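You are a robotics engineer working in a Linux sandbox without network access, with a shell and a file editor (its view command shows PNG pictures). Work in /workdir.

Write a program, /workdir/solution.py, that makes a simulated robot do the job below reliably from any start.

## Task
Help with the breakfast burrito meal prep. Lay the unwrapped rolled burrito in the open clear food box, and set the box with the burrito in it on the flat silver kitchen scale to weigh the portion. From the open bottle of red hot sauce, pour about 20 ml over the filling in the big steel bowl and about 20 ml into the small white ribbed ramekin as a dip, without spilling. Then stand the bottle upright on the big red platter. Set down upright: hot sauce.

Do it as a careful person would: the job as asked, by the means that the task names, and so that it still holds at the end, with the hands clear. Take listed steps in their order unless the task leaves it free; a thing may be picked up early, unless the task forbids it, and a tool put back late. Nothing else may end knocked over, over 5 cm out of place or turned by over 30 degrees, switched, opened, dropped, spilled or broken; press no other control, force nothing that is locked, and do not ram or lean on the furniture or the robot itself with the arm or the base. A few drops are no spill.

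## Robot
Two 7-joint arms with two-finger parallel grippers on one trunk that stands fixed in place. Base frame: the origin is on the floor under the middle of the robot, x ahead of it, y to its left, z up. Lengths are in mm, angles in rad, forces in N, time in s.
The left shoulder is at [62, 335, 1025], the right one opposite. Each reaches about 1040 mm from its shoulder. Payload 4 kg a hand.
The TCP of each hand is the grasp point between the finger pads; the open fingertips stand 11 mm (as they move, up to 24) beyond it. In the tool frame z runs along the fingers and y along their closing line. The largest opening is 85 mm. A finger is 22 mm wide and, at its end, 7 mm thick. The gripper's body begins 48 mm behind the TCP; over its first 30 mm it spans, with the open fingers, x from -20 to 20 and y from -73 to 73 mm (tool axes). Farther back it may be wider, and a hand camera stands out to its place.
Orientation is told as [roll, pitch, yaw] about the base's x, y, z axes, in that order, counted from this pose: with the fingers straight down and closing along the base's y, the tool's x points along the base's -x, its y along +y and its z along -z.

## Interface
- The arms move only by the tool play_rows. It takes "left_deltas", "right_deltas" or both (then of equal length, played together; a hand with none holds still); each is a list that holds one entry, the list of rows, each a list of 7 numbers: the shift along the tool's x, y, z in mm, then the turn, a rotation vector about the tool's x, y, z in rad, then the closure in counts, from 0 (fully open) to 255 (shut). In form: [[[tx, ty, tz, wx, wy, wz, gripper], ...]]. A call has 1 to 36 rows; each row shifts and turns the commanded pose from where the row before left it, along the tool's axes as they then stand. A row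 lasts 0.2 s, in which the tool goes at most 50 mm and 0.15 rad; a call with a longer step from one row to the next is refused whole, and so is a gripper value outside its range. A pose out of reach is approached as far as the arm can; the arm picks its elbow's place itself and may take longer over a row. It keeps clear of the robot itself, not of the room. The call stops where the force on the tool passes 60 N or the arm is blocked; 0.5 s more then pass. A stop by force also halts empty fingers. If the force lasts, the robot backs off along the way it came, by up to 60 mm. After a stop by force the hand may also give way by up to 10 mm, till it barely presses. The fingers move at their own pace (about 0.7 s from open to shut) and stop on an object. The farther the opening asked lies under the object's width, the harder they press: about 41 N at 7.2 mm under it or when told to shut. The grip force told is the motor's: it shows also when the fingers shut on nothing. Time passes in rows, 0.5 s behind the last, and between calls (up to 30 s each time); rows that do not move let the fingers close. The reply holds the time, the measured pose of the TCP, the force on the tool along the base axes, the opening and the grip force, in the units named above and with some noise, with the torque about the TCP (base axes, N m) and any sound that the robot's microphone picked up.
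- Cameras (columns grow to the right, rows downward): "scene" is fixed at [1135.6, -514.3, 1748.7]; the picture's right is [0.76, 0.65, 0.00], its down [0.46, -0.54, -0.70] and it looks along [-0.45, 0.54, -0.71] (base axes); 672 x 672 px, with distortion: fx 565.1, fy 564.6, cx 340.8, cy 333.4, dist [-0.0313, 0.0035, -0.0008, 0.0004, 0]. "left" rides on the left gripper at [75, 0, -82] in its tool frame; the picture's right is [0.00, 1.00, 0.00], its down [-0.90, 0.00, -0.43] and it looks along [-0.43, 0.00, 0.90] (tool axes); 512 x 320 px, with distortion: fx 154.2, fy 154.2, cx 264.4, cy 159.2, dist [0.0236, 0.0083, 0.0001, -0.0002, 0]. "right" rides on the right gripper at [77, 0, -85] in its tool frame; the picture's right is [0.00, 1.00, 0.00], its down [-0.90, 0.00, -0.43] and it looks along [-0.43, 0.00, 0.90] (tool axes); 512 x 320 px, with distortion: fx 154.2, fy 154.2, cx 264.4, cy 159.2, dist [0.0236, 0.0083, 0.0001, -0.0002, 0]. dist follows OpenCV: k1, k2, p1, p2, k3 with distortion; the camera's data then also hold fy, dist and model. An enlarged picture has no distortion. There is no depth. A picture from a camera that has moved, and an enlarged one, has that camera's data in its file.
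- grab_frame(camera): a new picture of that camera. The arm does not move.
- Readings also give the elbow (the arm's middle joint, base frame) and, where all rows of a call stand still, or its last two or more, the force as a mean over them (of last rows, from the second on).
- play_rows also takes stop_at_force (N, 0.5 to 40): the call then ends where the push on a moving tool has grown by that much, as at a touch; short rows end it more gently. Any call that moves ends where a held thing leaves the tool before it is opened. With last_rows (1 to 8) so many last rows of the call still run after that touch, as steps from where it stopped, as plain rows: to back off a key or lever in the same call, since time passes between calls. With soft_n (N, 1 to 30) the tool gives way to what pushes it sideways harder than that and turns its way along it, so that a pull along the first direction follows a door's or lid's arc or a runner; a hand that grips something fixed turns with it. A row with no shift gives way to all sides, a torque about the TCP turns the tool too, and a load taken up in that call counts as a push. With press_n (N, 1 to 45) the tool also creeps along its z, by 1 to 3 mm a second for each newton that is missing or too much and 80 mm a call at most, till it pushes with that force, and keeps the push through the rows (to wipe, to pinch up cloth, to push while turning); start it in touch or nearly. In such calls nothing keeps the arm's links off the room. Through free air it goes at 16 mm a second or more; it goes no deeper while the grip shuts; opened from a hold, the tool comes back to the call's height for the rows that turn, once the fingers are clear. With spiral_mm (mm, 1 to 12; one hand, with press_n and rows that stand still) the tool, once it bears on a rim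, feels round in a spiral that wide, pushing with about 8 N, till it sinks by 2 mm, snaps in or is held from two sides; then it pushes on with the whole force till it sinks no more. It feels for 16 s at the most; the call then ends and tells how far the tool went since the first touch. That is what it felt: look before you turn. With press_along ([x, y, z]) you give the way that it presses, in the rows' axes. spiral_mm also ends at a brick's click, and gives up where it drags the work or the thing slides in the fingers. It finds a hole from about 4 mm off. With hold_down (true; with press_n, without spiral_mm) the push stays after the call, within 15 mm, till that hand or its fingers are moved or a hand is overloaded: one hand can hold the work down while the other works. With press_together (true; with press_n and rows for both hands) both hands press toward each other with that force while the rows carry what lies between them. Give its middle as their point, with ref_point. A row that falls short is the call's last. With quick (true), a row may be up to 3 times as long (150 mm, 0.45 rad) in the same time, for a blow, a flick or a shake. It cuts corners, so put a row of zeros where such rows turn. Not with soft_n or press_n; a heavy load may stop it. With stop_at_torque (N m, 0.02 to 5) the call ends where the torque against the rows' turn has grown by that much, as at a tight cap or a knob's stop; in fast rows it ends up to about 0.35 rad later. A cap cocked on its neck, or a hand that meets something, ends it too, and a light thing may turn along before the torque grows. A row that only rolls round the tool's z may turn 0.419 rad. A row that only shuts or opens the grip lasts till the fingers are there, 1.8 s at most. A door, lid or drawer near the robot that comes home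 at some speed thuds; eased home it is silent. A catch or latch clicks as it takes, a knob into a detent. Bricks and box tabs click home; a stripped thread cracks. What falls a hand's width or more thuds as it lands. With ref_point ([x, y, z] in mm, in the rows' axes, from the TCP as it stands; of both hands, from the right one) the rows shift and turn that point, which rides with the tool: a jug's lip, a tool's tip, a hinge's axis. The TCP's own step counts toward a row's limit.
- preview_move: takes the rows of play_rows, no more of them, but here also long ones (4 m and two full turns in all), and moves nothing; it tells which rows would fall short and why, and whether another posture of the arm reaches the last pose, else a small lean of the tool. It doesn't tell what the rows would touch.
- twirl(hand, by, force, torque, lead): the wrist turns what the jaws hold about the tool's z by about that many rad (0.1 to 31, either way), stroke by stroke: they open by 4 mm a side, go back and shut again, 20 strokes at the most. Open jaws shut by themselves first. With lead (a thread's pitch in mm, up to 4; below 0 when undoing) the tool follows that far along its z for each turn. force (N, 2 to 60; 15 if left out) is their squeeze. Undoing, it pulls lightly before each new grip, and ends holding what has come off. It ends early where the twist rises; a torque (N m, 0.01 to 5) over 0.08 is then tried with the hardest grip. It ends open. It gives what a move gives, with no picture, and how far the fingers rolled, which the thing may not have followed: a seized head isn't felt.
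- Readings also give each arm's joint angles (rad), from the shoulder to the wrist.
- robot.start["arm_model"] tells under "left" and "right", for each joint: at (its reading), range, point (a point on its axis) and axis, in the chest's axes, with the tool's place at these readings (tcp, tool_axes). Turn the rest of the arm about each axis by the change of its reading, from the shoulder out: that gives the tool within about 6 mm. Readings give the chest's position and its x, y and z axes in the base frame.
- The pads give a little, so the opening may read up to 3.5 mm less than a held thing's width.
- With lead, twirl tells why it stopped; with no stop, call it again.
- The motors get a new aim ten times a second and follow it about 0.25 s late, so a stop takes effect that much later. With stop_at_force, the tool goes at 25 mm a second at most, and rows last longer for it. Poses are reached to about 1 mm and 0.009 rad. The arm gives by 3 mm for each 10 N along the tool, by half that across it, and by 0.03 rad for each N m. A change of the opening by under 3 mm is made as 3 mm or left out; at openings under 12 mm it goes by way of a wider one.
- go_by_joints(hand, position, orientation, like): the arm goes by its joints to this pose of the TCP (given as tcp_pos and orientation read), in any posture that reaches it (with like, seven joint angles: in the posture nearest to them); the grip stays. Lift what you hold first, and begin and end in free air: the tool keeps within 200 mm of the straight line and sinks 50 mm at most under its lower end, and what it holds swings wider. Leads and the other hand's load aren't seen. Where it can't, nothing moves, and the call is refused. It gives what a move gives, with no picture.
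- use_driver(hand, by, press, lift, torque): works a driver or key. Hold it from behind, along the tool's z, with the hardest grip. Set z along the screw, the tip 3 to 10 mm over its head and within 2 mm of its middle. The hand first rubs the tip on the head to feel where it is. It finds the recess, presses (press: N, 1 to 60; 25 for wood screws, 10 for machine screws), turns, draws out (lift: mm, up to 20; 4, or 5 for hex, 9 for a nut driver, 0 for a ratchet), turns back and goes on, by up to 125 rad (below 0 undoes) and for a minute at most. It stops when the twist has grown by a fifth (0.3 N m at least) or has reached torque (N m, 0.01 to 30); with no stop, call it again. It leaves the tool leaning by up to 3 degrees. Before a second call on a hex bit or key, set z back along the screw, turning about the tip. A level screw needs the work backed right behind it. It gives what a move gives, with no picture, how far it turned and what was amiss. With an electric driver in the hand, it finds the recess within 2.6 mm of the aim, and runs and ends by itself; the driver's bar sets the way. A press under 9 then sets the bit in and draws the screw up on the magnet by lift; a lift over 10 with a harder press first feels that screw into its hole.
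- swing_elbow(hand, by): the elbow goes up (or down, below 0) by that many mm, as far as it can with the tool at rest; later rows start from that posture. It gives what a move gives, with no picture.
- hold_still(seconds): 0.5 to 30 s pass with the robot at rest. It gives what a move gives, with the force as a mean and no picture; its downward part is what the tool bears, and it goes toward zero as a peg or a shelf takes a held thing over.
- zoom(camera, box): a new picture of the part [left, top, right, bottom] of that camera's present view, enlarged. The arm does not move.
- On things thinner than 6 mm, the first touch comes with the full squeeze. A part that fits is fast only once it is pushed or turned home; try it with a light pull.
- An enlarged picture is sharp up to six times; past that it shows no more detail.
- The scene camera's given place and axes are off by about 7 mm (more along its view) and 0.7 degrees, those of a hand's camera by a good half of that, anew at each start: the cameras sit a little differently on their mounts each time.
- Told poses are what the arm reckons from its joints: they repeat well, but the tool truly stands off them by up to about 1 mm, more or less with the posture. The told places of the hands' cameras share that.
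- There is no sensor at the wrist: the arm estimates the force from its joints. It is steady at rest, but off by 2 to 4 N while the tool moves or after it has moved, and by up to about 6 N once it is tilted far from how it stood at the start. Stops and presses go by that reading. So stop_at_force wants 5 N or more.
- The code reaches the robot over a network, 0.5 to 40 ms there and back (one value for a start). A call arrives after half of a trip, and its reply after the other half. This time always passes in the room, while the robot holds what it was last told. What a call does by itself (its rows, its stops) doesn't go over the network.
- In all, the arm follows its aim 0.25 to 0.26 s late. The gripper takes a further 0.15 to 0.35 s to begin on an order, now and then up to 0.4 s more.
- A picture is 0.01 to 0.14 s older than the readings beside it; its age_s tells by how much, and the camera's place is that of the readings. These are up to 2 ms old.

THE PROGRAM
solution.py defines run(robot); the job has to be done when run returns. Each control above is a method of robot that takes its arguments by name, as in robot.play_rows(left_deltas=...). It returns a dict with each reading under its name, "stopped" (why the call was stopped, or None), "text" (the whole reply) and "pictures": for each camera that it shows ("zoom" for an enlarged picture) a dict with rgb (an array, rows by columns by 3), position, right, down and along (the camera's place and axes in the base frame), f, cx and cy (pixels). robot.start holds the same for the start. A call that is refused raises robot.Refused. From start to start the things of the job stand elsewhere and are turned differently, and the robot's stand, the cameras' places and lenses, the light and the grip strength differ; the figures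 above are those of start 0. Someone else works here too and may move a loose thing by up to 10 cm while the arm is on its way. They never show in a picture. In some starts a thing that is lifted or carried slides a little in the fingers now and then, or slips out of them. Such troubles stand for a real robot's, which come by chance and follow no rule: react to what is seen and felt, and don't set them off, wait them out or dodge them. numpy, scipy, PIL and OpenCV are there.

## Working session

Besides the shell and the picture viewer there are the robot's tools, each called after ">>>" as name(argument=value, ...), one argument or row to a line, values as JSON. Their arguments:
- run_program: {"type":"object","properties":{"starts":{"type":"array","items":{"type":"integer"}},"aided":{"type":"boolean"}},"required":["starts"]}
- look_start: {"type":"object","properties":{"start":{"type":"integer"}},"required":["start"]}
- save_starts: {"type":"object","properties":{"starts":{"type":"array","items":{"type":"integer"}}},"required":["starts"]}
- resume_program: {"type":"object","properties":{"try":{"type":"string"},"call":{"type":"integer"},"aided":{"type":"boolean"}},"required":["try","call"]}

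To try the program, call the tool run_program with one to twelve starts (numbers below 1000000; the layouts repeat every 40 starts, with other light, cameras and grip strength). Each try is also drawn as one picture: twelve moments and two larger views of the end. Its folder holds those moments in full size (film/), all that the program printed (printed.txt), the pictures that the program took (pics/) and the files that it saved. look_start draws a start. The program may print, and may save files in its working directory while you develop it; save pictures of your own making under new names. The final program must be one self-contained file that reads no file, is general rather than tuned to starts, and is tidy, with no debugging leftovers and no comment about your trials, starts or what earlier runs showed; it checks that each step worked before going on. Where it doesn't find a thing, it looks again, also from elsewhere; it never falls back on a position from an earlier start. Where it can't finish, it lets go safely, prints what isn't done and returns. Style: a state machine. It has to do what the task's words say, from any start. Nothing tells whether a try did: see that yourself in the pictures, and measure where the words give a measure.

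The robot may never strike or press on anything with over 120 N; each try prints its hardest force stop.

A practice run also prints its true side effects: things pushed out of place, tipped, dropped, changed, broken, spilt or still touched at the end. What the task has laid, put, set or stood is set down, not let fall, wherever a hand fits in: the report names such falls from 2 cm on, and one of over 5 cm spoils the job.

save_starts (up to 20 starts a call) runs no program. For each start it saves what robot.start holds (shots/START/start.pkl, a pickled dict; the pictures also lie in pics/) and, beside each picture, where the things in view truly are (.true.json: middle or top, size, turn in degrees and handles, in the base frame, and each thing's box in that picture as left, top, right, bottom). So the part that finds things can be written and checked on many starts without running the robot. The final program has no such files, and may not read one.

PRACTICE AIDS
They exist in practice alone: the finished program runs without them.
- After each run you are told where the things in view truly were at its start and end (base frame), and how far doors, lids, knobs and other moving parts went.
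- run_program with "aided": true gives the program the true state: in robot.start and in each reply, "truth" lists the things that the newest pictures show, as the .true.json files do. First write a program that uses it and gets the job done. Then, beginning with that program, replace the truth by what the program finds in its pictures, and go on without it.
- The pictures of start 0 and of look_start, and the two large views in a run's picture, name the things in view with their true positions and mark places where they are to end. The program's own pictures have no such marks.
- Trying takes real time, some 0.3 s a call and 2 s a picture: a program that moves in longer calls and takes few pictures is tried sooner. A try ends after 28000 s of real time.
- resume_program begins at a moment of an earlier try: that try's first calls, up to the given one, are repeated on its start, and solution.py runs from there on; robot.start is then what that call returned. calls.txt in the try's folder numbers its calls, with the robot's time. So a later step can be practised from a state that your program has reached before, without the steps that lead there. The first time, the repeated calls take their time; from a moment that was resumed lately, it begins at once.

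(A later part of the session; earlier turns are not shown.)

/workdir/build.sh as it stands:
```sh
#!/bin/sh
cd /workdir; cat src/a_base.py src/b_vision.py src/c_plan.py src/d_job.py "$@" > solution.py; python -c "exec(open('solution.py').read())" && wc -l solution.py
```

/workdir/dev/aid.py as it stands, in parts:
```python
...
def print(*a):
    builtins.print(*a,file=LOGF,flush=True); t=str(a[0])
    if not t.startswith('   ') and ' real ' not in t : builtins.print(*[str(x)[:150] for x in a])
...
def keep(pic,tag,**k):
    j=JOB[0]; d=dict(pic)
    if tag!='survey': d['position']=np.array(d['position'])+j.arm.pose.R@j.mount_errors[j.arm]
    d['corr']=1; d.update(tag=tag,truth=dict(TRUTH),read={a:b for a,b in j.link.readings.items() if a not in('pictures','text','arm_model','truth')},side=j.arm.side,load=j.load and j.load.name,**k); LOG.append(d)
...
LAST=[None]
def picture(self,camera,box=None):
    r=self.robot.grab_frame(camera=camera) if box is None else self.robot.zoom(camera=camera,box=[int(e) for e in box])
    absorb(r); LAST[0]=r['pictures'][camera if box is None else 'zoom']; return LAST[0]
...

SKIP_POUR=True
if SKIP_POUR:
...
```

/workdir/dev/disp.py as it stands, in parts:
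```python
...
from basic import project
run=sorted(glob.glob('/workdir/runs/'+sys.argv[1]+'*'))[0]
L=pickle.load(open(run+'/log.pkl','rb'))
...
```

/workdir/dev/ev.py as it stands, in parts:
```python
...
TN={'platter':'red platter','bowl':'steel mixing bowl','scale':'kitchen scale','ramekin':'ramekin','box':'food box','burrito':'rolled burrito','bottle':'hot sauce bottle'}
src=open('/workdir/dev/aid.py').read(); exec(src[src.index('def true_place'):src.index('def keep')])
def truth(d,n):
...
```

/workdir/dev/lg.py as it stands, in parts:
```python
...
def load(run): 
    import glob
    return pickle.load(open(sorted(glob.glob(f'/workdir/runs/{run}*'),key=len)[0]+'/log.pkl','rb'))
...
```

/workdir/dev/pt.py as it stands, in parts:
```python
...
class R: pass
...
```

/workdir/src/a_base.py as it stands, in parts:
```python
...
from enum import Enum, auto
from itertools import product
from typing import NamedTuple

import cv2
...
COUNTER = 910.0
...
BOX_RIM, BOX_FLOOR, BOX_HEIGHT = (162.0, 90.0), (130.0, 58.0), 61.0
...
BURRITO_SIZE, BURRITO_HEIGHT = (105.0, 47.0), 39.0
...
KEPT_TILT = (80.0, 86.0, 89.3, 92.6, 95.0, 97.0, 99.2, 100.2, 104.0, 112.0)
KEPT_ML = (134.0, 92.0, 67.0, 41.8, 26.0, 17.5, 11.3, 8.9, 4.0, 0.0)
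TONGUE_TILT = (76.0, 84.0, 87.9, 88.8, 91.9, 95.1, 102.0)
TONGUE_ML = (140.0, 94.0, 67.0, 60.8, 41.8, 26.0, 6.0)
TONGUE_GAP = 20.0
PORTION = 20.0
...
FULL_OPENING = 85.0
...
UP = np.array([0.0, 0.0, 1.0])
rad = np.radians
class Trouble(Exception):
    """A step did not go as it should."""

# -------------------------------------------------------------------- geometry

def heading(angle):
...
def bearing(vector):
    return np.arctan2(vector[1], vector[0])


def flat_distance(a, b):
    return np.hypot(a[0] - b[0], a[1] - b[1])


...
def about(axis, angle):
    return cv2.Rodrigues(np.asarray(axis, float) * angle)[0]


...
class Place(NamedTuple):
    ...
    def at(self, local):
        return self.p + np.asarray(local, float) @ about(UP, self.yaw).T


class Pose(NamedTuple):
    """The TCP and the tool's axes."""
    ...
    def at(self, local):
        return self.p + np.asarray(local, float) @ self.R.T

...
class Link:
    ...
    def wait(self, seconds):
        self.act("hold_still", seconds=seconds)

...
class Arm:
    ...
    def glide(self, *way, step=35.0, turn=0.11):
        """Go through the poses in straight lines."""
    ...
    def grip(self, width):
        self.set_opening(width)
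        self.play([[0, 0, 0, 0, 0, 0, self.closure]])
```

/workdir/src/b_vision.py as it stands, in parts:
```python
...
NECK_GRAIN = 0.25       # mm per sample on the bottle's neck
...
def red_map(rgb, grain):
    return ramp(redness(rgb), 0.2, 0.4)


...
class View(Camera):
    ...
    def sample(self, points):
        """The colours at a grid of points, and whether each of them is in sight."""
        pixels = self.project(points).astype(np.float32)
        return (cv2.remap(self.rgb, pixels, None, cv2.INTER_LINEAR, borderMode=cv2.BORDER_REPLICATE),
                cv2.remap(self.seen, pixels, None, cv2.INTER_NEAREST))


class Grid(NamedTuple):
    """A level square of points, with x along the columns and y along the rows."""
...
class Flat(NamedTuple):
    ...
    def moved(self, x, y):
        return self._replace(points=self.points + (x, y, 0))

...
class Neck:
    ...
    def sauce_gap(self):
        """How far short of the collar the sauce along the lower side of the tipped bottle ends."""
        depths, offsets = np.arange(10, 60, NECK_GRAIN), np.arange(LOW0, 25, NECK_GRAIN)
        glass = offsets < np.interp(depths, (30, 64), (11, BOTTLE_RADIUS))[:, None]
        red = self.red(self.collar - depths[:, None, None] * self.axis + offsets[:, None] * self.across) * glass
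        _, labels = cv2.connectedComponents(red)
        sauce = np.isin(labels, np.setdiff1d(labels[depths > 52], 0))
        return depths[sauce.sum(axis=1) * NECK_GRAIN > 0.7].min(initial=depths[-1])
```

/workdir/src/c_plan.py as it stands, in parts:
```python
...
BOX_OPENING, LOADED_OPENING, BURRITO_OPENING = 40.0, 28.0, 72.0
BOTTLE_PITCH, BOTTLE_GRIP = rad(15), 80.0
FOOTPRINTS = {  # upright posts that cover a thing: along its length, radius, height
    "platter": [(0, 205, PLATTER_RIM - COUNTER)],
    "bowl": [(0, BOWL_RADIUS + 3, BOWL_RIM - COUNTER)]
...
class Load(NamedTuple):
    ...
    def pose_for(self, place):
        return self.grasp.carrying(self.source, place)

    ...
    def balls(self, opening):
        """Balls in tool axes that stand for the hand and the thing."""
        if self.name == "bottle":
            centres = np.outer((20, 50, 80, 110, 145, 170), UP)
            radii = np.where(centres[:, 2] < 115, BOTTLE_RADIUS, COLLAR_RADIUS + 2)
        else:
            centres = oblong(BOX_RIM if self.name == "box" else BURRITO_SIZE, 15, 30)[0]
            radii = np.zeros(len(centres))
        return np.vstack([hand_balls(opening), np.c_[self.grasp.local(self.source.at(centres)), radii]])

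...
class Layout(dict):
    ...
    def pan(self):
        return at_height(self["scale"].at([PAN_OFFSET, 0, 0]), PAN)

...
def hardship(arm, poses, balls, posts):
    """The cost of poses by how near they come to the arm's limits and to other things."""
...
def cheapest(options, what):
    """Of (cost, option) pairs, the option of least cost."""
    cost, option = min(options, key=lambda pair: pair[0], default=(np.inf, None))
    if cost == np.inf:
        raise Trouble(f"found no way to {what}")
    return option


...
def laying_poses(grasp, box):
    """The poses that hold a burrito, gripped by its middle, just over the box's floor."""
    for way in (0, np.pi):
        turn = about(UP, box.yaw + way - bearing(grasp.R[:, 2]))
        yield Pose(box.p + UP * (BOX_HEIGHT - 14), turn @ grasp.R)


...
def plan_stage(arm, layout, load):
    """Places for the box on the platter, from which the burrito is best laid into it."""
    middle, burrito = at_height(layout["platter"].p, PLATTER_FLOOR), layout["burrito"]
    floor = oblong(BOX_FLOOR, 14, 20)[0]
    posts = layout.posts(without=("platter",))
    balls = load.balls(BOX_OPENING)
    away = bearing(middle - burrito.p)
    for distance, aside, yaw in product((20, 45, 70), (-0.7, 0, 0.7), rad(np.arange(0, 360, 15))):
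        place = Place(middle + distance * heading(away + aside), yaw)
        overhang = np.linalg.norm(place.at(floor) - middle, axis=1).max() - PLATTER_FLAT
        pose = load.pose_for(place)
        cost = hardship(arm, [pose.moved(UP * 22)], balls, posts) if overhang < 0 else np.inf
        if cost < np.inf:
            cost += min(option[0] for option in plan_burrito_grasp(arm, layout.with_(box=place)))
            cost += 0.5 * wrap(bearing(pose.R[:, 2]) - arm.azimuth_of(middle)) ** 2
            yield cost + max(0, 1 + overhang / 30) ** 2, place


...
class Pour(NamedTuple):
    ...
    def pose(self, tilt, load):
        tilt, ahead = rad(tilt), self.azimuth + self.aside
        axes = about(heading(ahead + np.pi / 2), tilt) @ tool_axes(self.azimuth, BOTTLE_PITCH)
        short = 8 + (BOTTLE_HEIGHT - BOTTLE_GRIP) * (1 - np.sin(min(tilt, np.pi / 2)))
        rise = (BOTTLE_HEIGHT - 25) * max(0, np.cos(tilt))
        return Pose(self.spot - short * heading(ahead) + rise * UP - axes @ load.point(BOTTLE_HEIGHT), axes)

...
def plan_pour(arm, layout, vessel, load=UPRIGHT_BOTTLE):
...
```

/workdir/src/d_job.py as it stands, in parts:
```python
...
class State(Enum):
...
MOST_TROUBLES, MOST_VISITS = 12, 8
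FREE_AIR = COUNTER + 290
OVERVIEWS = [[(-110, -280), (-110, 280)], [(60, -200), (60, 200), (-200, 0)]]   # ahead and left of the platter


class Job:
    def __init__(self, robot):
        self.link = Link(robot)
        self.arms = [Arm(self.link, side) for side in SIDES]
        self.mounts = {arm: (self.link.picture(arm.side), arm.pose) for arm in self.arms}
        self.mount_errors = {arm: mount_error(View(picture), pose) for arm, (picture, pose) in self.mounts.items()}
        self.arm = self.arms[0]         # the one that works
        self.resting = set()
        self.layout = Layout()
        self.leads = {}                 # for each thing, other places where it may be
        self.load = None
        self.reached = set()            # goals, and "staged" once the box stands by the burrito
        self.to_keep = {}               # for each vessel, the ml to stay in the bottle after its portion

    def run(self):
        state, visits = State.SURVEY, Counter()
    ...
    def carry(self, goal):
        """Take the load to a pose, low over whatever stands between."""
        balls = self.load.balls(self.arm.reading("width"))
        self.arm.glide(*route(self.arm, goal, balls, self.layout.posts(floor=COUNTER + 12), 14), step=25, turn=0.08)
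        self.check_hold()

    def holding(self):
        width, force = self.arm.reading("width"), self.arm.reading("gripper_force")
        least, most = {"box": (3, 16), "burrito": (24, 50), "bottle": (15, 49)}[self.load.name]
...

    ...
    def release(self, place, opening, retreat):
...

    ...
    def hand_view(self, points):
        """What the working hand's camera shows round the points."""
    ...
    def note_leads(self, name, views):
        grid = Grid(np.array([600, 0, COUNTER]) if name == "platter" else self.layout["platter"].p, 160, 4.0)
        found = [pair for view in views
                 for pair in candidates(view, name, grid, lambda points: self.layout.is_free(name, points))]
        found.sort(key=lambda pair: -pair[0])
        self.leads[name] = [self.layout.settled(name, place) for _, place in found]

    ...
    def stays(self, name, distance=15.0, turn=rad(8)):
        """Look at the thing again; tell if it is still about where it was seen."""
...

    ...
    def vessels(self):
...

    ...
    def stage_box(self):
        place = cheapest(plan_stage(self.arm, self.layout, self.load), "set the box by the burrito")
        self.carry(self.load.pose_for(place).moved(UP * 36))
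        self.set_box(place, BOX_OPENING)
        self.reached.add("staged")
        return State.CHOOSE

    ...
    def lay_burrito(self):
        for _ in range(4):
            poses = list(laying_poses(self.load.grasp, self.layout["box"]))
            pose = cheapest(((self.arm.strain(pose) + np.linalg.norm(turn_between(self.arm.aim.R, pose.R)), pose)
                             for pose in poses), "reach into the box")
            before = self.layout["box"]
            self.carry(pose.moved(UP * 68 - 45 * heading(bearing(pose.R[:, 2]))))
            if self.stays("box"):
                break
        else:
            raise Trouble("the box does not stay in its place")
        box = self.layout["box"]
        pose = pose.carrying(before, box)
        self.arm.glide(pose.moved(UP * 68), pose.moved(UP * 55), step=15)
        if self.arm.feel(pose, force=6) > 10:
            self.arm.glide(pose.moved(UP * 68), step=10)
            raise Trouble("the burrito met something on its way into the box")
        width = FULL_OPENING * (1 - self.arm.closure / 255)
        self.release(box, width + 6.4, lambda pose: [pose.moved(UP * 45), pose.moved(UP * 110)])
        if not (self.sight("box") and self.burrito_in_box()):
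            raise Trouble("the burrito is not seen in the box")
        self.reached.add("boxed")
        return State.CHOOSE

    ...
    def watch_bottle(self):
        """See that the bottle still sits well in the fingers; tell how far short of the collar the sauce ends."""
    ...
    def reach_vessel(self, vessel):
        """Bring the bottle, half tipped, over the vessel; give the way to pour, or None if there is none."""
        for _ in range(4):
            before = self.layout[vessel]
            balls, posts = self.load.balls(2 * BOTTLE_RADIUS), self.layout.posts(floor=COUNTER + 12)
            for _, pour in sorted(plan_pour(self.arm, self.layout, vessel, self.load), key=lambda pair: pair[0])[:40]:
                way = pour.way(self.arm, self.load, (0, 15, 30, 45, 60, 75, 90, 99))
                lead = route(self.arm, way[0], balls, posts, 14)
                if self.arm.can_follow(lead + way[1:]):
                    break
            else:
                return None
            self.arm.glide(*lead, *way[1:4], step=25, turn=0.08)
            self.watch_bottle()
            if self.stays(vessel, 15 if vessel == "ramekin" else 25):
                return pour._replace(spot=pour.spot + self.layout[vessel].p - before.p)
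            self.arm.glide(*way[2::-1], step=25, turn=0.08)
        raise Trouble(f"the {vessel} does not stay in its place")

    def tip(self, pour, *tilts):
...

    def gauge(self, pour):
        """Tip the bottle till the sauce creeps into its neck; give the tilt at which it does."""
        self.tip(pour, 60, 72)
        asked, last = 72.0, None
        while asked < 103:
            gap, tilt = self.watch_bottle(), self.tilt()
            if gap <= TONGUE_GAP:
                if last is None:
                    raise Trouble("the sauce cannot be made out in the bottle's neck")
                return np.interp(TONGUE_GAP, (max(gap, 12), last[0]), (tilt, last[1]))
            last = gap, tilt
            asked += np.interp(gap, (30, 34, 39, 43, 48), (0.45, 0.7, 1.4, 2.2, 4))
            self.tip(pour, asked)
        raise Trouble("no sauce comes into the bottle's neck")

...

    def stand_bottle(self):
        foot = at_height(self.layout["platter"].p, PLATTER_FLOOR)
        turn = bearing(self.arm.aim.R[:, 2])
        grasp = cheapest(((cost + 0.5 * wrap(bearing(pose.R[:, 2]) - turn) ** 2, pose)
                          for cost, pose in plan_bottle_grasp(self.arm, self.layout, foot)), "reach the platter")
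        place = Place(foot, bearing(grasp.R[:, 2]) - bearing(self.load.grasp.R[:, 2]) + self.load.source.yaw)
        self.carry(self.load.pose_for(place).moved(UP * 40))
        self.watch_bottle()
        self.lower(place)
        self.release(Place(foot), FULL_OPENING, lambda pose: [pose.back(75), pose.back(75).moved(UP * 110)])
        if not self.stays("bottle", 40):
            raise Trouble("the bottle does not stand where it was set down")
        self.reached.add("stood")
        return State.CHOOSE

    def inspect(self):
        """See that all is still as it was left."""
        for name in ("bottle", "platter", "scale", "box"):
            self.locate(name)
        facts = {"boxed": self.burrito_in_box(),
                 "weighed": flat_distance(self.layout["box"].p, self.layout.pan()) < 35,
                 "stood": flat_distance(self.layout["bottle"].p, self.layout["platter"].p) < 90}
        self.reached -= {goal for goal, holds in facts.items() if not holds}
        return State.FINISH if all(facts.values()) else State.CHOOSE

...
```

```bash
cd /workdir && cat > dev/sub.py <<'E'
def sub(f,a,b):
    s=open(f).read(); assert s.count(a)==1,(f,a,s.count(a)); open(f,'w').write(s.replace(a,b))
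def between(f,a,b,new):
    s=open(f).read(); assert s.count(a)==1,(f,a,s.count(a)); i=s.index(a); k=s.index(b,i+1); open(f,'w').write(s[:i]+new+s[k:])
V,P,J,B,H=['/workdir/'+x for x in ('src/b_vision.py','src/c_plan.py','src/d_job.py','src/a_base.py','dev/aid.py')]
E
python - <<'E'
import sys; sys.path.insert(0,'/workdir/dev')
from sub import *
sub(V,'np.arange(LOW0, 25, NECK_GRAIN)','np.arange(0, 25, NECK_GRAIN)')
sub(B,'TONGUE_GAP = 20.0','TONGUE_GAP = 21.0')
sub(B,'''# -------------------------------------------------------------------- geometry
''','''def tongue_tilt(content):
    return np.interp(content, TONGUE_ML[::-1], TONGUE_TILT[::-1])


def keeping_tilt(content):
    return np.interp(content, KEPT_ML[::-1], KEPT_TILT[::-1])


# -------------------------------------------------------------------- geometry
''')
sub(P,'''    """The poses that hold a burrito, gripped by its middle, just over the box's floor."""
    for way in (0, np.pi):
        turn = about(UP, box.yaw + way - bearing(grasp.R[:, 2]))
        yield Pose(box.p + UP * (BOX_HEIGHT - 14), turn @ grasp.R)
''','''    """The poses that hold the burrito as deep in the box as leaves the fingers room to open."""
    depth = np.interp(np.degrees(np.arcsin(-grasp.R[2, 2])), (58, 72), (9, 11.5))
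    for way in (0, np.pi):
        turn = about(UP, box.yaw + way - bearing(grasp.R[:, 2]))
        yield Pose(box.p + UP * (BOX_HEIGHT - depth), turn @ grasp.R)
''')
sub(P,'''            radii = np.zeros(len(centres))
        return''','''            centres[:, 2] -= SAG * flat_distance(self.source.at(centres).T, self.grasp.p)
            radii = np.zeros(len(centres))
        return''')
sub(P,'''BOTTLE_PITCH, BOTTLE_GRIP = rad(15), 80.0
''','''BOTTLE_PITCH, BOTTLE_GRIP = rad(15), 80.0
SAG = 0.11      # how far a held thing may hang down, for each mm from the grip
''')
sub(P,"hardship(arm, [pose.moved(UP * 22)], balls, posts) if overhang","hardship(arm, [pose.moved(UP * 36)], balls, posts) if overhang")
sub(J,'''        self.carry(self.load.pose_for(place).moved(UP * 36))
''','''        self.carry(self.load.pose_for(place).moved(UP * 36))
''')
sub(J,'''        self.arm.glide(pose.moved(UP * 68), pose.moved(UP * 55), step=15)
''','''        self.arm.glide(pose.moved(UP * 66), pose.moved(UP * 53), step=15)
''')
sub(J,"pose.moved(UP * 68 - 45 * heading","pose.moved(UP * 66 - 45 * heading")
sub(J,"            self.arm.glide(pose.moved(UP * 68), step=10)\n","            self.arm.glide(pose.moved(UP * 66), step=10)\n")
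sub(J,'''        width = FULL_OPENING * (1 - self.arm.closure / 255)
        self.release(box, width + 6.4, lambda pose: [pose.moved(UP * 45), pose.moved(UP * 110)])
''','''        self.release(box, BURRITO_SIZE[1] - 2, lambda pose: [pose.moved(UP * 6)])
        self.arm.grip(BURRITO_SIZE[1] + 1.5)
        self.arm.glide(pose.moved(UP * 45), pose.moved(UP * 110), step=15)
''')
sub(J,'''        self.to_keep = {}               # for each vessel, the ml to stay in the bottle after its portion
''','''        self.to_keep = {}               # for each vessel, the ml to stay in the bottle after its portion
        self.unclear = []               # azimuths from which the sauce could not be made out
''')
sub(J,'''            for _, pour in sorted(plan_pour(self.arm, self.layout, vessel, self.load), key=lambda pair: pair[0])[:40]:
''','''            pours = [pour for _, pour in sorted(plan_pour(self.arm, self.layout, vessel, self.load), key=itemgetter(0))
                     if all(abs(pour.azimuth - azimuth) > rad(12) for azimuth in self.unclear)]
            for pour in pours[:40]:
''')
sub(B,"from itertools import product\n","from itertools import product\nfrom operator import itemgetter\n")
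sub(P,"min(options, key=lambda pair: pair[0], default","min(options, key=itemgetter(0), default")
sub(J,"found.sort(key=lambda pair: -pair[0])","found.sort(key=itemgetter(0), reverse=True)")
between(J,'    def gauge(self, pour):','    def stand_bottle(self):','''    def gauge(self, pour, asked):
        """Tip the bottle on from a tilt till the sauce creeps into its neck; give the ml in it.

        Gives None if red shows in the neck all at once, for that is something behind the glass.
        """
        last_gap, last_tilt = np.inf, None
        while asked < 103:
            self.tip(pour, asked)
            gap, tilt = self.watch_bottle(), self.tilt()
            if gap <= TONGUE_GAP:
                if last_gap > 39:
                    return None
                tilt = np.interp(TONGUE_GAP, (max(gap, 12), last_gap), (tilt, last_tilt))
                return np.interp(tilt, TONGUE_TILT, TONGUE_ML)
            last_gap, last_tilt = gap, tilt
            asked += np.interp(gap, (31, 35, 39, 43, 48), (0.45, 0.7, 1.3, 2.2, 4))
        raise Trouble("no sauce comes into the bottle's neck")

    def content(self, pour):
        """The ml in the bottle, by the gauge and by what an earlier pour has left in it."""
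        self.tip(pour, 60, 72)
        if not self.to_keep:
            return self.gauge(pour, 72)
        left = min(self.to_keep.values())
        gauged = self.gauge(pour, tongue_tilt(left) - 1.6)
        return left if gauged is None or gauged > left + 6 else (left + gauged) / 2

    def hold_tilt(self, pour, tilt):
        """Hold the bottle at a measured tilt till it has stopped running."""
        asked = tilt - 0.4
        self.tip(pour, asked)
        for _ in range(5):
            if abs(self.tilt() - tilt) > 0.15:
                asked += np.clip(0.8 * (tilt - self.tilt()), -0.6, 0.6)
                self.tip(pour, asked)
        self.link.wait(9)

    def has_run(self, vessel):
        """Whether the portion is seen to have left the bottle, which is tipped as when it was gauged."""
        for _ in range(5):
            self.link.wait(2)
            if self.sauce_in_ramekin() if vessel == "ramekin" else self.watch_bottle() > 32:
                return True
        return False

    def sauce_in_ramekin(self):
        points = Grid(self.layout["ramekin"].p + UP * 10, 30, 1.0).points()
        rgb, seen = self.hand_view(points.reshape(-1, 3)).sample(points)
        return (red_map(rgb, 1.0) * seen).mean() > 0.15

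    def pour(self):
        vessel = self.vessels()[0]
        pour = self.reach_vessel(vessel)
        if pour is None:
            return State.STAND_BOTTLE
        try:
            self.give_portion(pour, vessel)
        finally:
            if self.holding():
                self.tip(pour, *[tilt for tilt in (75, 60, 45, 30, 15) if tilt < self.tilt()], 0)
        return State.POUR if self.vessels() else State.STAND_BOTTLE

    def give_portion(self, pour, vessel):
        """Pour the vessel's portion, unless the sauce cannot be gauged or the vessel has been moved."""
        if vessel not in self.to_keep:
            content = self.content(pour)
            if content is None:
                self.unclear.append(pour.azimuth)
                return
            self.to_keep[vessel] = content - PORTION
        else:
            self.tip(pour, 60, 72, tongue_tilt(self.to_keep[vessel] + PORTION))
        if not self.stays(vessel, VESSEL_PLAY[vessel]):
            return
        self.hold_tilt(pour, keeping_tilt(self.to_keep[vessel]))
        self.tip(pour, tongue_tilt(self.to_keep[vessel] + PORTION))
        if not self.has_run(vessel):
            raise Trouble(f"no portion of sauce is seen to have run into the {vessel}")
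        self.reached.add(vessel)

''')
sub(J,'''if self.stays(vessel, 15 if vessel == "ramekin" else 25):''','''if self.stays(vessel, VESSEL_PLAY[vessel]):''')
sub(J,'''FREE_AIR = COUNTER + 290
''','''FREE_AIR = COUNTER + 290
VESSEL_PLAY = {"bowl": 30, "ramekin": 12}      # how far each may be from where the pour is aimed
''')
sub(J,'''flat_distance(self.layout["box"].p, self.layout.pan()) < 35''','''flat_distance(self.layout["box"].p, self.layout["scale"].p) < 45''')
s=open(H).read(); s=s[:s.index('SKIP_POUR=True')]+'''
_gauge=Job.gauge
def gauge(self,pour,asked):
    g=_gauge(self,pour,asked); print('GAUGE',self.vessels()[0],g and round(g,1),'aside %.0f'%np.degrees(pour.aside),self.arm.side); return g
Job.gauge=gauge
_ht=Job.hold_tilt
def hold_tilt(self,pour,tilt):
    _ht(self,pour,tilt); print('   held %.2f for %.2f keep %.1f'%(self.tilt(),tilt,min(self.to_keep.values())),pour.spot-self.layout[self.vessels()[0]].p); keep(self.link.picture(self.arm.side),'held')
Job.hold_tilt=hold_tilt
_sr=Job.sauce_in_ramekin
def sauce_in_ramekin(self):
    r=_sr(self); keep(LAST[0],'puddle',place=self.layout['ramekin'].p); print('   puddle',r); return r
Job.sauce_in_ramekin=sauce_in_ramekin
'''
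open(H,'w').write(s)
E
./build.sh dev/aid.py; cd dev; cat sg.py; cat pt.py; cat basic.py | head -60; cat e1.py; cat disp.py
```

```text
1566 solution.py
from ev import *
E={}
for d in entries(sys.argv[1]):
    if d['tag']!='sight' or d['name'] not in sys.argv[2].split(',') or d['load']=='burrito': continue
    n=d['name']; t=truth(d,n); g=Place(at_height(t.p+[20,-15,0],d['guess'][0][2]),t.yaw+.3); v=view_of(d)
    if n=='bottle': g=Place(at_height(g.p,t.p[2]))
    sc,pl=fit(v,n,g,120); E.setdefault(n,[]).append('%.2f:%d'%(sc,flat_distance(pl.p,t.p)))
for n,A in E.items(): print(n,' '.join(sorted(A)))
import sys,time
from common import *
exec(''.join(open('../src/'+f).read() for f in ('a_base.py','b_vision.py','c_plan.py')))
TN={'platter':'red platter','bowl':'steel mixing bowl','scale':'kitchen scale','ramekin':'ramekin','box':'food box','burrito':'rolled burrito','bottle':'hot sauce bottle'}
def true_layout(tr):
    L=Layout(); a=rad(tr['steel mixing bowl']['yaw']-180)
    for n,k in TN.items():
        t=tr[k]; yaw={'bowl':a+rad(-158),'scale':a,'burrito':a+rad(127),'box':rad(t.get('yaw',0))}.get(n,0)
        L[n]=Place(np.array([*t['centre'][:2],914. if n=='burrito' else 910.]),yaw)
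    return L
class R: pass
def best(o):
    o=list(o); return min(o,key=lambda p:p[0],default=(np.inf,None))
D=lambda x:int(round(np.degrees(wrap(x))))
if __name__=='__main__':
  for s in eval(sys.argv[1]):
    st,tr=load(s); r=R(); r.start=st; link=Link(r); arms=[Arm(link,h) for h in SIDES]; L=true_layout(tr); t0=time.time()
    c,g,a=min(((*best(plan_box_pinch(a,L,False)),a) for a in arms),key=lambda x:x[0])
    src=L.pop('box'); c2,pl=best(plan_stage(a,L,Load("box",g,src))); L['box']=pl
    c3,gb=best(plan_burrito_grasp(a,L)); L.pop('burrito'); c4,g2=best(plan_box_pinch(a,L,True)); L.pop('box'); c5,w=best(plan_weighing(a,L,Load("box",g2,pl))); L['box']=w
    pit=lambda g:D(np.arcsin(-g.R[2,2]))
    print(s,a.side[0],'pinch %.1f p%d | stage %.1f off%d yaw%d az%d| bur %.1f p%d | pinch %.1f p%d | weigh %.1f %d'%(c,pit(g),c2,flat_distance(pl.p,L['platter'].p),D(pl.yaw),D(bearing(g.carrying(src,pl).R[:,2])),c3,pit(gb),c4,pit(g2),c5,D(w.yaw)),end=' || ')
    for a in arms:
        cb,g=best(plan_bottle_grasp(a,L,L['bottle'].p)); o=a.side[0]+' b%.1f'%cb
        for v in ('bowl','ramekin'):
            c,p=best(plan_pour(a,L,v)); o+=' %.1f'%c+('' if c==np.inf else '(%d,%d)'%(D(p.aside),p.spot[2]))
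        print(o,end=' ; ')
    print('%.0fs'%(time.time()-t0))
import numpy as np, cv2, pickle, time
from scipy.spatial.transform import Rotation as Rot
np.set_printoptions(precision=3,suppress=True,linewidth=160)
R0=np.diag([-1.,1.,-1.]); Z=np.array([0,0,1.]); rad=np.radians; deg=np.degrees
def rot(ax,a): return Rot.from_rotvec(np.asarray(ax,float)*a).as_matrix()
def heading(a): return np.array([np.cos(a),np.sin(a),0.])
def pose(r,h):
    return np.array(r[h+'_tcp_pos'],float), Rot.from_euler('xyz',r[h+'_orientation']).as_matrix()@R0
def project(c,P):
    P=np.asarray(P,float)-c['position']
    x=P@c['right']/(P@c['along']); y=P@c['down']/(P@c['along'])
    if c.get('dist') is not None:
        k1,k2,p1,p2,k3=c['dist']; r2=x*x+y*y; g=1+k1*r2+k2*r2*r2+k3*r2**3
        x,y=x*g+2*p1*x*y+p2*(r2+2*x*x), y*g+p1*(r2+2*y*y)+2*p2*x*y
    return np.stack([c['cx']+c['f']*x,c['cy']+c.get('fy',c['f'])*y],-1)
def toolR(az,down,flip=False):
    "tool z along heading az, pitched down; camera on top/outside unless flip"
    z=heading(az)*np.cos(down)-Z*np.sin(down); y=-heading(az+np.pi/2)*(-1 if flip else 1)
    return np.stack([np.cross(y,z),y,z],1)
def ik(h,p,R,branch=None):
    s=1 if h=='left' else -1
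    W=p-309.5*R[:,2]-[60,330*s,1025]
    az=np.arctan2(W[1],W[0]); r=np.hypot(W[0],W[1]); d=np.linalg.norm(W)
    q4=np.arccos(np.clip((d*d-420.8**2-314.4**2)/(2*420.8*314.4),-1,1))
    q2=np.arctan2(r,W[2])-np.arctan2(314.4*np.sin(q4),420.8+314.4*np.cos(q4))
    M=(rot(Z,az)@rot([0,1,0],q2+q4)).T@R@rot(Z,np.pi)
    a,b,c=Rot.from_matrix(M).as_euler('ZYZ')
    w=lambda x:(x+np.pi)%(2*np.pi)-np.pi
    if branch is None: branch=1 if abs(a)<np.pi/2 else -1
    if branch<0: a,b,c=w(a+np.pi),-b,w(c+np.pi)
    return np.array([-s*az,q2,0,q4,s*a,b,s*c])
class Dev:
    def __init__(s,robot):
        s.r=robot; s.last=robot.start; s.g={h:0 for h in('left','right')}; s.scene=robot.start['pictures'].get('scene') if 'pictures' in robot.start else None; s.log=[]; s.cmd={}
    def pose(s,h): return pose(s.last,h)
    def rows(s,h,way,step=40,turn=.12,ease=True):
        way=[s.cmd.get(h) or s.pose(h)]+list(way); s.cmd[h]=way[-1]
        rv=[Rot.from_matrix(a[1].T@b[1]).as_rotvec() for a,b in zip(way,way[1:])]
        L=np.array([max(np.linalg.norm(b[0]-a[0])/step,np.linalg.norm(v)/turn,1e-6) for a,b,v in zip(way,way[1:],rv)])
        cum=np.r_[0,np.cumsum(L)]; n=int(np.ceil(cum[-1]))+(2 if ease and cum[-1]>.3 else 0)
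        w=np.minimum(1,np.minimum(np.arange(1,n+1),np.arange(n,0,-1))/3.) if ease else np.ones(n)
        u=np.cumsum(w)/w.sum()*cum[-1]; out=[]; p,R=way[0]
        for x in u:
            i=min(len(L)-1,np.searchsorted(cum,x)-1); t=(x-cum[i])/L[i]
            p1=way[i][0]+t*(way[i+1][0]-way[i][0]); R1=way[i][1]@Rot.from_rotvec(rv[i]*t).as_matrix()
            out.append([*map(float,R.T@(p1-p)),*map(float,Rot.from_matrix(R.T@R1).as_rotvec()),s.g[h]]); p,R=p1,R1
        return out
    def play(s,h,rows,**k):
        for i in range(0,len(rows),36):
            s.last=s.r.play_rows(**{h+'_deltas':[rows[i:i+36]]},**k)
            if s.last['stopped']: print('STOP',s.last['stopped']); s.cmd.pop(h,None); break
    def move(s,h,*way,step=40,turn=.12,**k):
        s.play(h,s.rows(h,way,step,turn),**k); s.rep(h,way[-1])
    def rep(s,h,t=None):
        p,R=s.pose(h); r=s.last
        e='' if t is None else 'err %s %s'%(np.round(p-t[0],1),np.round(deg(Rot.from_matrix(R@t[1].T).as_rotvec()),2))
        print('t%.1f'%r['time'],h[0],p,'F',r[h+'_contact_force'],'w',r[h+'_width'],r[h+'_gripper_force'],[l for l in r['text'].split('\n') if 'sound' in l or 'heard' in l])
    def joints(s,h,p,R,branch=None):
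        s.cmd.pop(h,None); q=ik(h,p,R,branch); print('like',np.round(q,2))
        s.last=s.r.go_by_joints(hand=h,position=list(map(float,p)),orientation=list(map(float,Rot.from_matrix(R@R0.T).as_euler('xyz'))),like=list(map(float,q))); s.rep(h,(p,R))
def neck(c,p,R,gam,H):
    up=R@[np.cos(gam),0,-np.sin(gam)]; side=R[:,1]
    hs=np.arange(185,95,-.25); hh,ss=np.meshgrid(hs,np.arange(-25,25,.25),indexing='ij')
    P=p+(hh-H)[...,None]*up+ss[...,None]*side
    uv=project(c,P).astype(np.float32); im=cv2.remap(c['rgb'],uv[...,0],uv[...,1],1)
    f=cv2.GaussianBlur(im.astype(np.float32),(0,0),1); red=(f[...,0]-f[...,1:].max(2))/(f[...,0]+10)>.36
    wd=red.sum(1)*.25; rows=np.flatnonzero((wd>22)&(hs>150)); col=hs[rows].mean() if len(rows) else 169
    red[hs>col-7]=0
    n,lab=cv2.connectedComponents(red.astype(np.uint8)); ids=np.unique(lab[hs<112]); m=np.isin(lab,ids[ids>0])
    rr=np.flatnonzero(m.sum(1)>=3); tip=hs[rr[0]] if len(rr) else 95
    return col,col-tip,m[(hs<col-10)&(hs>col-30)].sum(1).mean()*.25
def run(robot):
    d=Dev(robot); T=things(robot.start)
    sc=ramekin_to_scale(d,T)
    d.move('left',(np.array([450,560,1200.]),toolR(0,rad(70))))
    h='right'; gam=rad(15); H=80
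    m,ax=take_bottle(d,h,rad(10),gam,H); print(m,ax)
    ram=np.array(truth(d,'ramekin')['centre']); ram[2]=928
    psi=rad(-25); beta=rad(75)
    def P(th):
        t=rad(th); z=max(100,183*np.cos(t)+23*np.sin(t)+70)
        return pour_pose(ram-heading(psi)*8+Z*z,psi,t,beta,gam,m)
    def tilt():
        p,R=d.pose(h); return deg(np.arccos((R@ax)[2]))
    def look(tag):
        p,R=d.pose(h); c=d.zoom(h,p+R@m*.75,36,'%.2f t%.1f'%(tilt(),d.last['time'])); r=neck(c,p,R,gam,H)
        print('NECK',tag,'t %.2f th %.2f collar %.1f D %.1f W %.1f'%(d.last['time'],tilt(),*r)); return r
    def disp():
        d.zoom('scene',ram+[-60,0,20],90,'%.2f t%.1f'%(tilt(),d.last['time']))
    def go(th):
        d.play(h,d.rows(h,[P(th)],40,.06,False)); print('GO t %.2f th %.2f'%(d.last['time'],tilt()))
    d.move(h,P(0)); look('up')
    d.move(h,*[P(t) for t in range(10,81,10)],turn=.08); th=80
    for k in range(3):
        for j in range(25):
            col,D,W=look('creep')
            if D<22: break
            th+=2 if D>41 else 1 if D>33 else .6
            go(th)
        disp()
        th+=(3.5,3,4)[k]; go(th)
        for s in (.5,1,1,1,2,2,3,4,5):
            disp(); d.last=robot.hold_still(seconds=s)
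            if s in (.5,3,5): look('flow')
        disp(); th-=6; go(th); disp()
    d.move(h,*[P(t) for t in range(80,-1,-10)],turn=.08); disp()
    d.zoom('scene',ram+Z*20,50,'end')
    d.dump()
import sys,glob
from common import *
from basic import project
run=sorted(glob.glob('/workdir/runs/'+sys.argv[1]+'*'))[0]
L=pickle.load(open(run+'/log.pkl','rb'))
cx,cy=float(sys.argv[2]),float(sys.argv[3]); i0=int(sys.argv[4])
ims=[]
for i,c in enumerate(L):
    if c['rgb'].shape[0]!=672 or i<i0: continue
    u,v=np.meshgrid(np.linspace(-40,40,160),np.linspace(-20,20,80))
    P=np.stack([cx-v,cy-u,928+0*u],-1); uv=project(c,P).astype(np.float32)
    im=cv2.remap(c['rgb'],uv[...,0],uv[...,1],1); im=np.vstack([im,np.zeros((20,160,3),np.uint8)])
    cv2.putText(im,c['tag'],(2,95),0,.5,(255,255,255),1); ims.append(im)
save('a.png',mont(ims,int(sys.argv[5]) if len(sys.argv)>5 else 9))
```

```bash
cd /workdir && python - <<'E'
import sys; sys.path.insert(0,'/workdir/dev')
from sub import *
sub(J,'''                return
            self.to_keep[vessel] = content - PORTION
''','''                return
            self.to_keep[vessel], self.unclear = content - PORTION, []
''')
E
./build.sh dev/aid.py; sed -n 60,120p dev/basic.py
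```

```text
1566 solution.py
        s.last=s.r.go_by_joints(hand=h,position=list(map(float,p)),orientation=list(map(float,Rot.from_matrix(R@R0.T).as_euler('xyz'))),like=list(map(float,q))); s.rep(h,(p,R))
    def grip(s,h,c):
        s.g[h]=c; s.play(h,[[0,0,0,0,0,0,c]]); s.rep(h)
    def keep(s,c,tag):
        c=dict(c); c['tag']=tag; c['read']={k:v for k,v in s.last.items() if k not in('pictures','text','arm_model')}; s.log.append(c); return c
    def zoom(s,cam,P,half,tag=''):
        c=s.scene if cam=='scene' else s.camnow(cam)
        u,v=project(c,P); k=max(c['f']*half/((np.asarray(P)-c['position'])@c['along']),56 if cam=='scene' else 27)
        W,H=(672,672) if cam=='scene' else (512,320); kx=k*W/H
        u=np.clip(u,kx,W-kx); v=np.clip(v,k,H-k)
        r=s.r.zoom(camera=cam,box=[int(max(0,u-kx)),int(max(0,v-k)),int(min(W,u+kx)),int(min(H,v+k))])
        c=s.keep(r['pictures']['zoom'],tag); c['truth']=r.get('truth'); return c
    def camnow(s,h):
        p,R=s.pose(h)
        return dict(position=p+R@[76,0,-83],right=R@[0,1,0],down=R@[-.903,0,-.43],along=R@[-.43,0,.903],f=154.2,cx=264.4,cy=159.2)
    def frame(s,cam,tag=''):
        r=s.r.grab_frame(camera=cam); c=s.keep(r['pictures'][cam],tag); c['truth']=r.get('truth'); return c
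    def dump(s): pickle.dump(s.log,open('log.pkl','wb'))
def things(r): return {t['name']+('_top' if 'top' in t else ''):t for t in r['truth']}
def pour_pose(M,psi,th,beta,gam,m):
    R=rot(heading(psi+np.pi/2),th)@toolR(psi+beta,gam)
    return M-R@m,R
def weigh(d,h,gam,H,tag):
    sc=np.array([598,310,928.]); R2=toolR(rad(-10),gam)
    p,R=d.pose(h)
    d.move(h,(sc+Z*(H+70),R2),(sc+Z*(H+12),R2)); d.move(h,(sc+Z*(H-1),R2),step=4)
    d.grip(h,0); d.zoom('scene',sc+[-50,0,50],100,tag)
def pick(d,h):
    p,R=d.pose(h)
    for k in range(3):
        d.grip(h,255); d.move(h,(p+Z*15,R),step=8)
        if not d.last['stopped'] and d.last[h+'_width']>42: d.move(h,(p+Z*70,R))
        if not d.last['stopped'] and d.last[h+'_width']>42: return
        d.grip(h,0); d.move(h,(p,R))
def truth(d,name):
    r=d.r.grab_frame(camera='scene'); return things(r)[name]
def take_bottle(d,h,az,gam,H):
    R=toolR(az,gam)
    b=np.array(truth(d,'hot sauce bottle')['centre']); g=b+Z*(H-91.5)
    d.joints(h,g-R[:,2]*110+Z*120,R)
    for k in range(4):
        b=np.array(truth(d,'hot sauce bottle')['centre']); g=b+Z*(H-91.5)
        d.move(h,(g-R[:,2]*70,R),(g,R),step=25)
        d.grip(h,255); p,Rr=d.pose(h); d.move(h,(p+Z*60,R),step=8)
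        if not d.last['stopped'] and d.last[h+'_width']>42: return Rr.T@(b+Z*91.5-p), Rr.T@Z
        d.grip(h,0); p,_=d.pose(h); d.move(h,(p-R[:,2]*70,R))
def ramekin_to_scale(d,T):
    h='left'; ram=np.array(T['ramekin']['centre']); sc=np.array(T['kitchen scale pan_top']['top'])
    az=np.arctan2(ram[1]-330,ram[0]-60); R=toolR(az,rad(55))
    d.g[h]=130
    for k in range(3):
        ram=np.array(truth(d,'ramekin')['centre'])
        g=ram+heading(az+np.pi/2)*41+Z*12
        if k==0: d.joints(h,g+Z*100,R)
        d.move(h,(g+Z*50,R),(g,R),step=20); d.grip(h,255); d.move(h,(g+Z*60,R),step=10)
        if not d.last['stopped'] and d.last[h+'_width']>2: break
        d.grip(h,130)
    t=sc+(g-ram)+Z*23
    d.move(h,(t+Z*45,R)); d.move(h,(t+Z*1,R),step=8); d.grip(h,130); d.move(h,(t+Z*100,R))
    return sc
```

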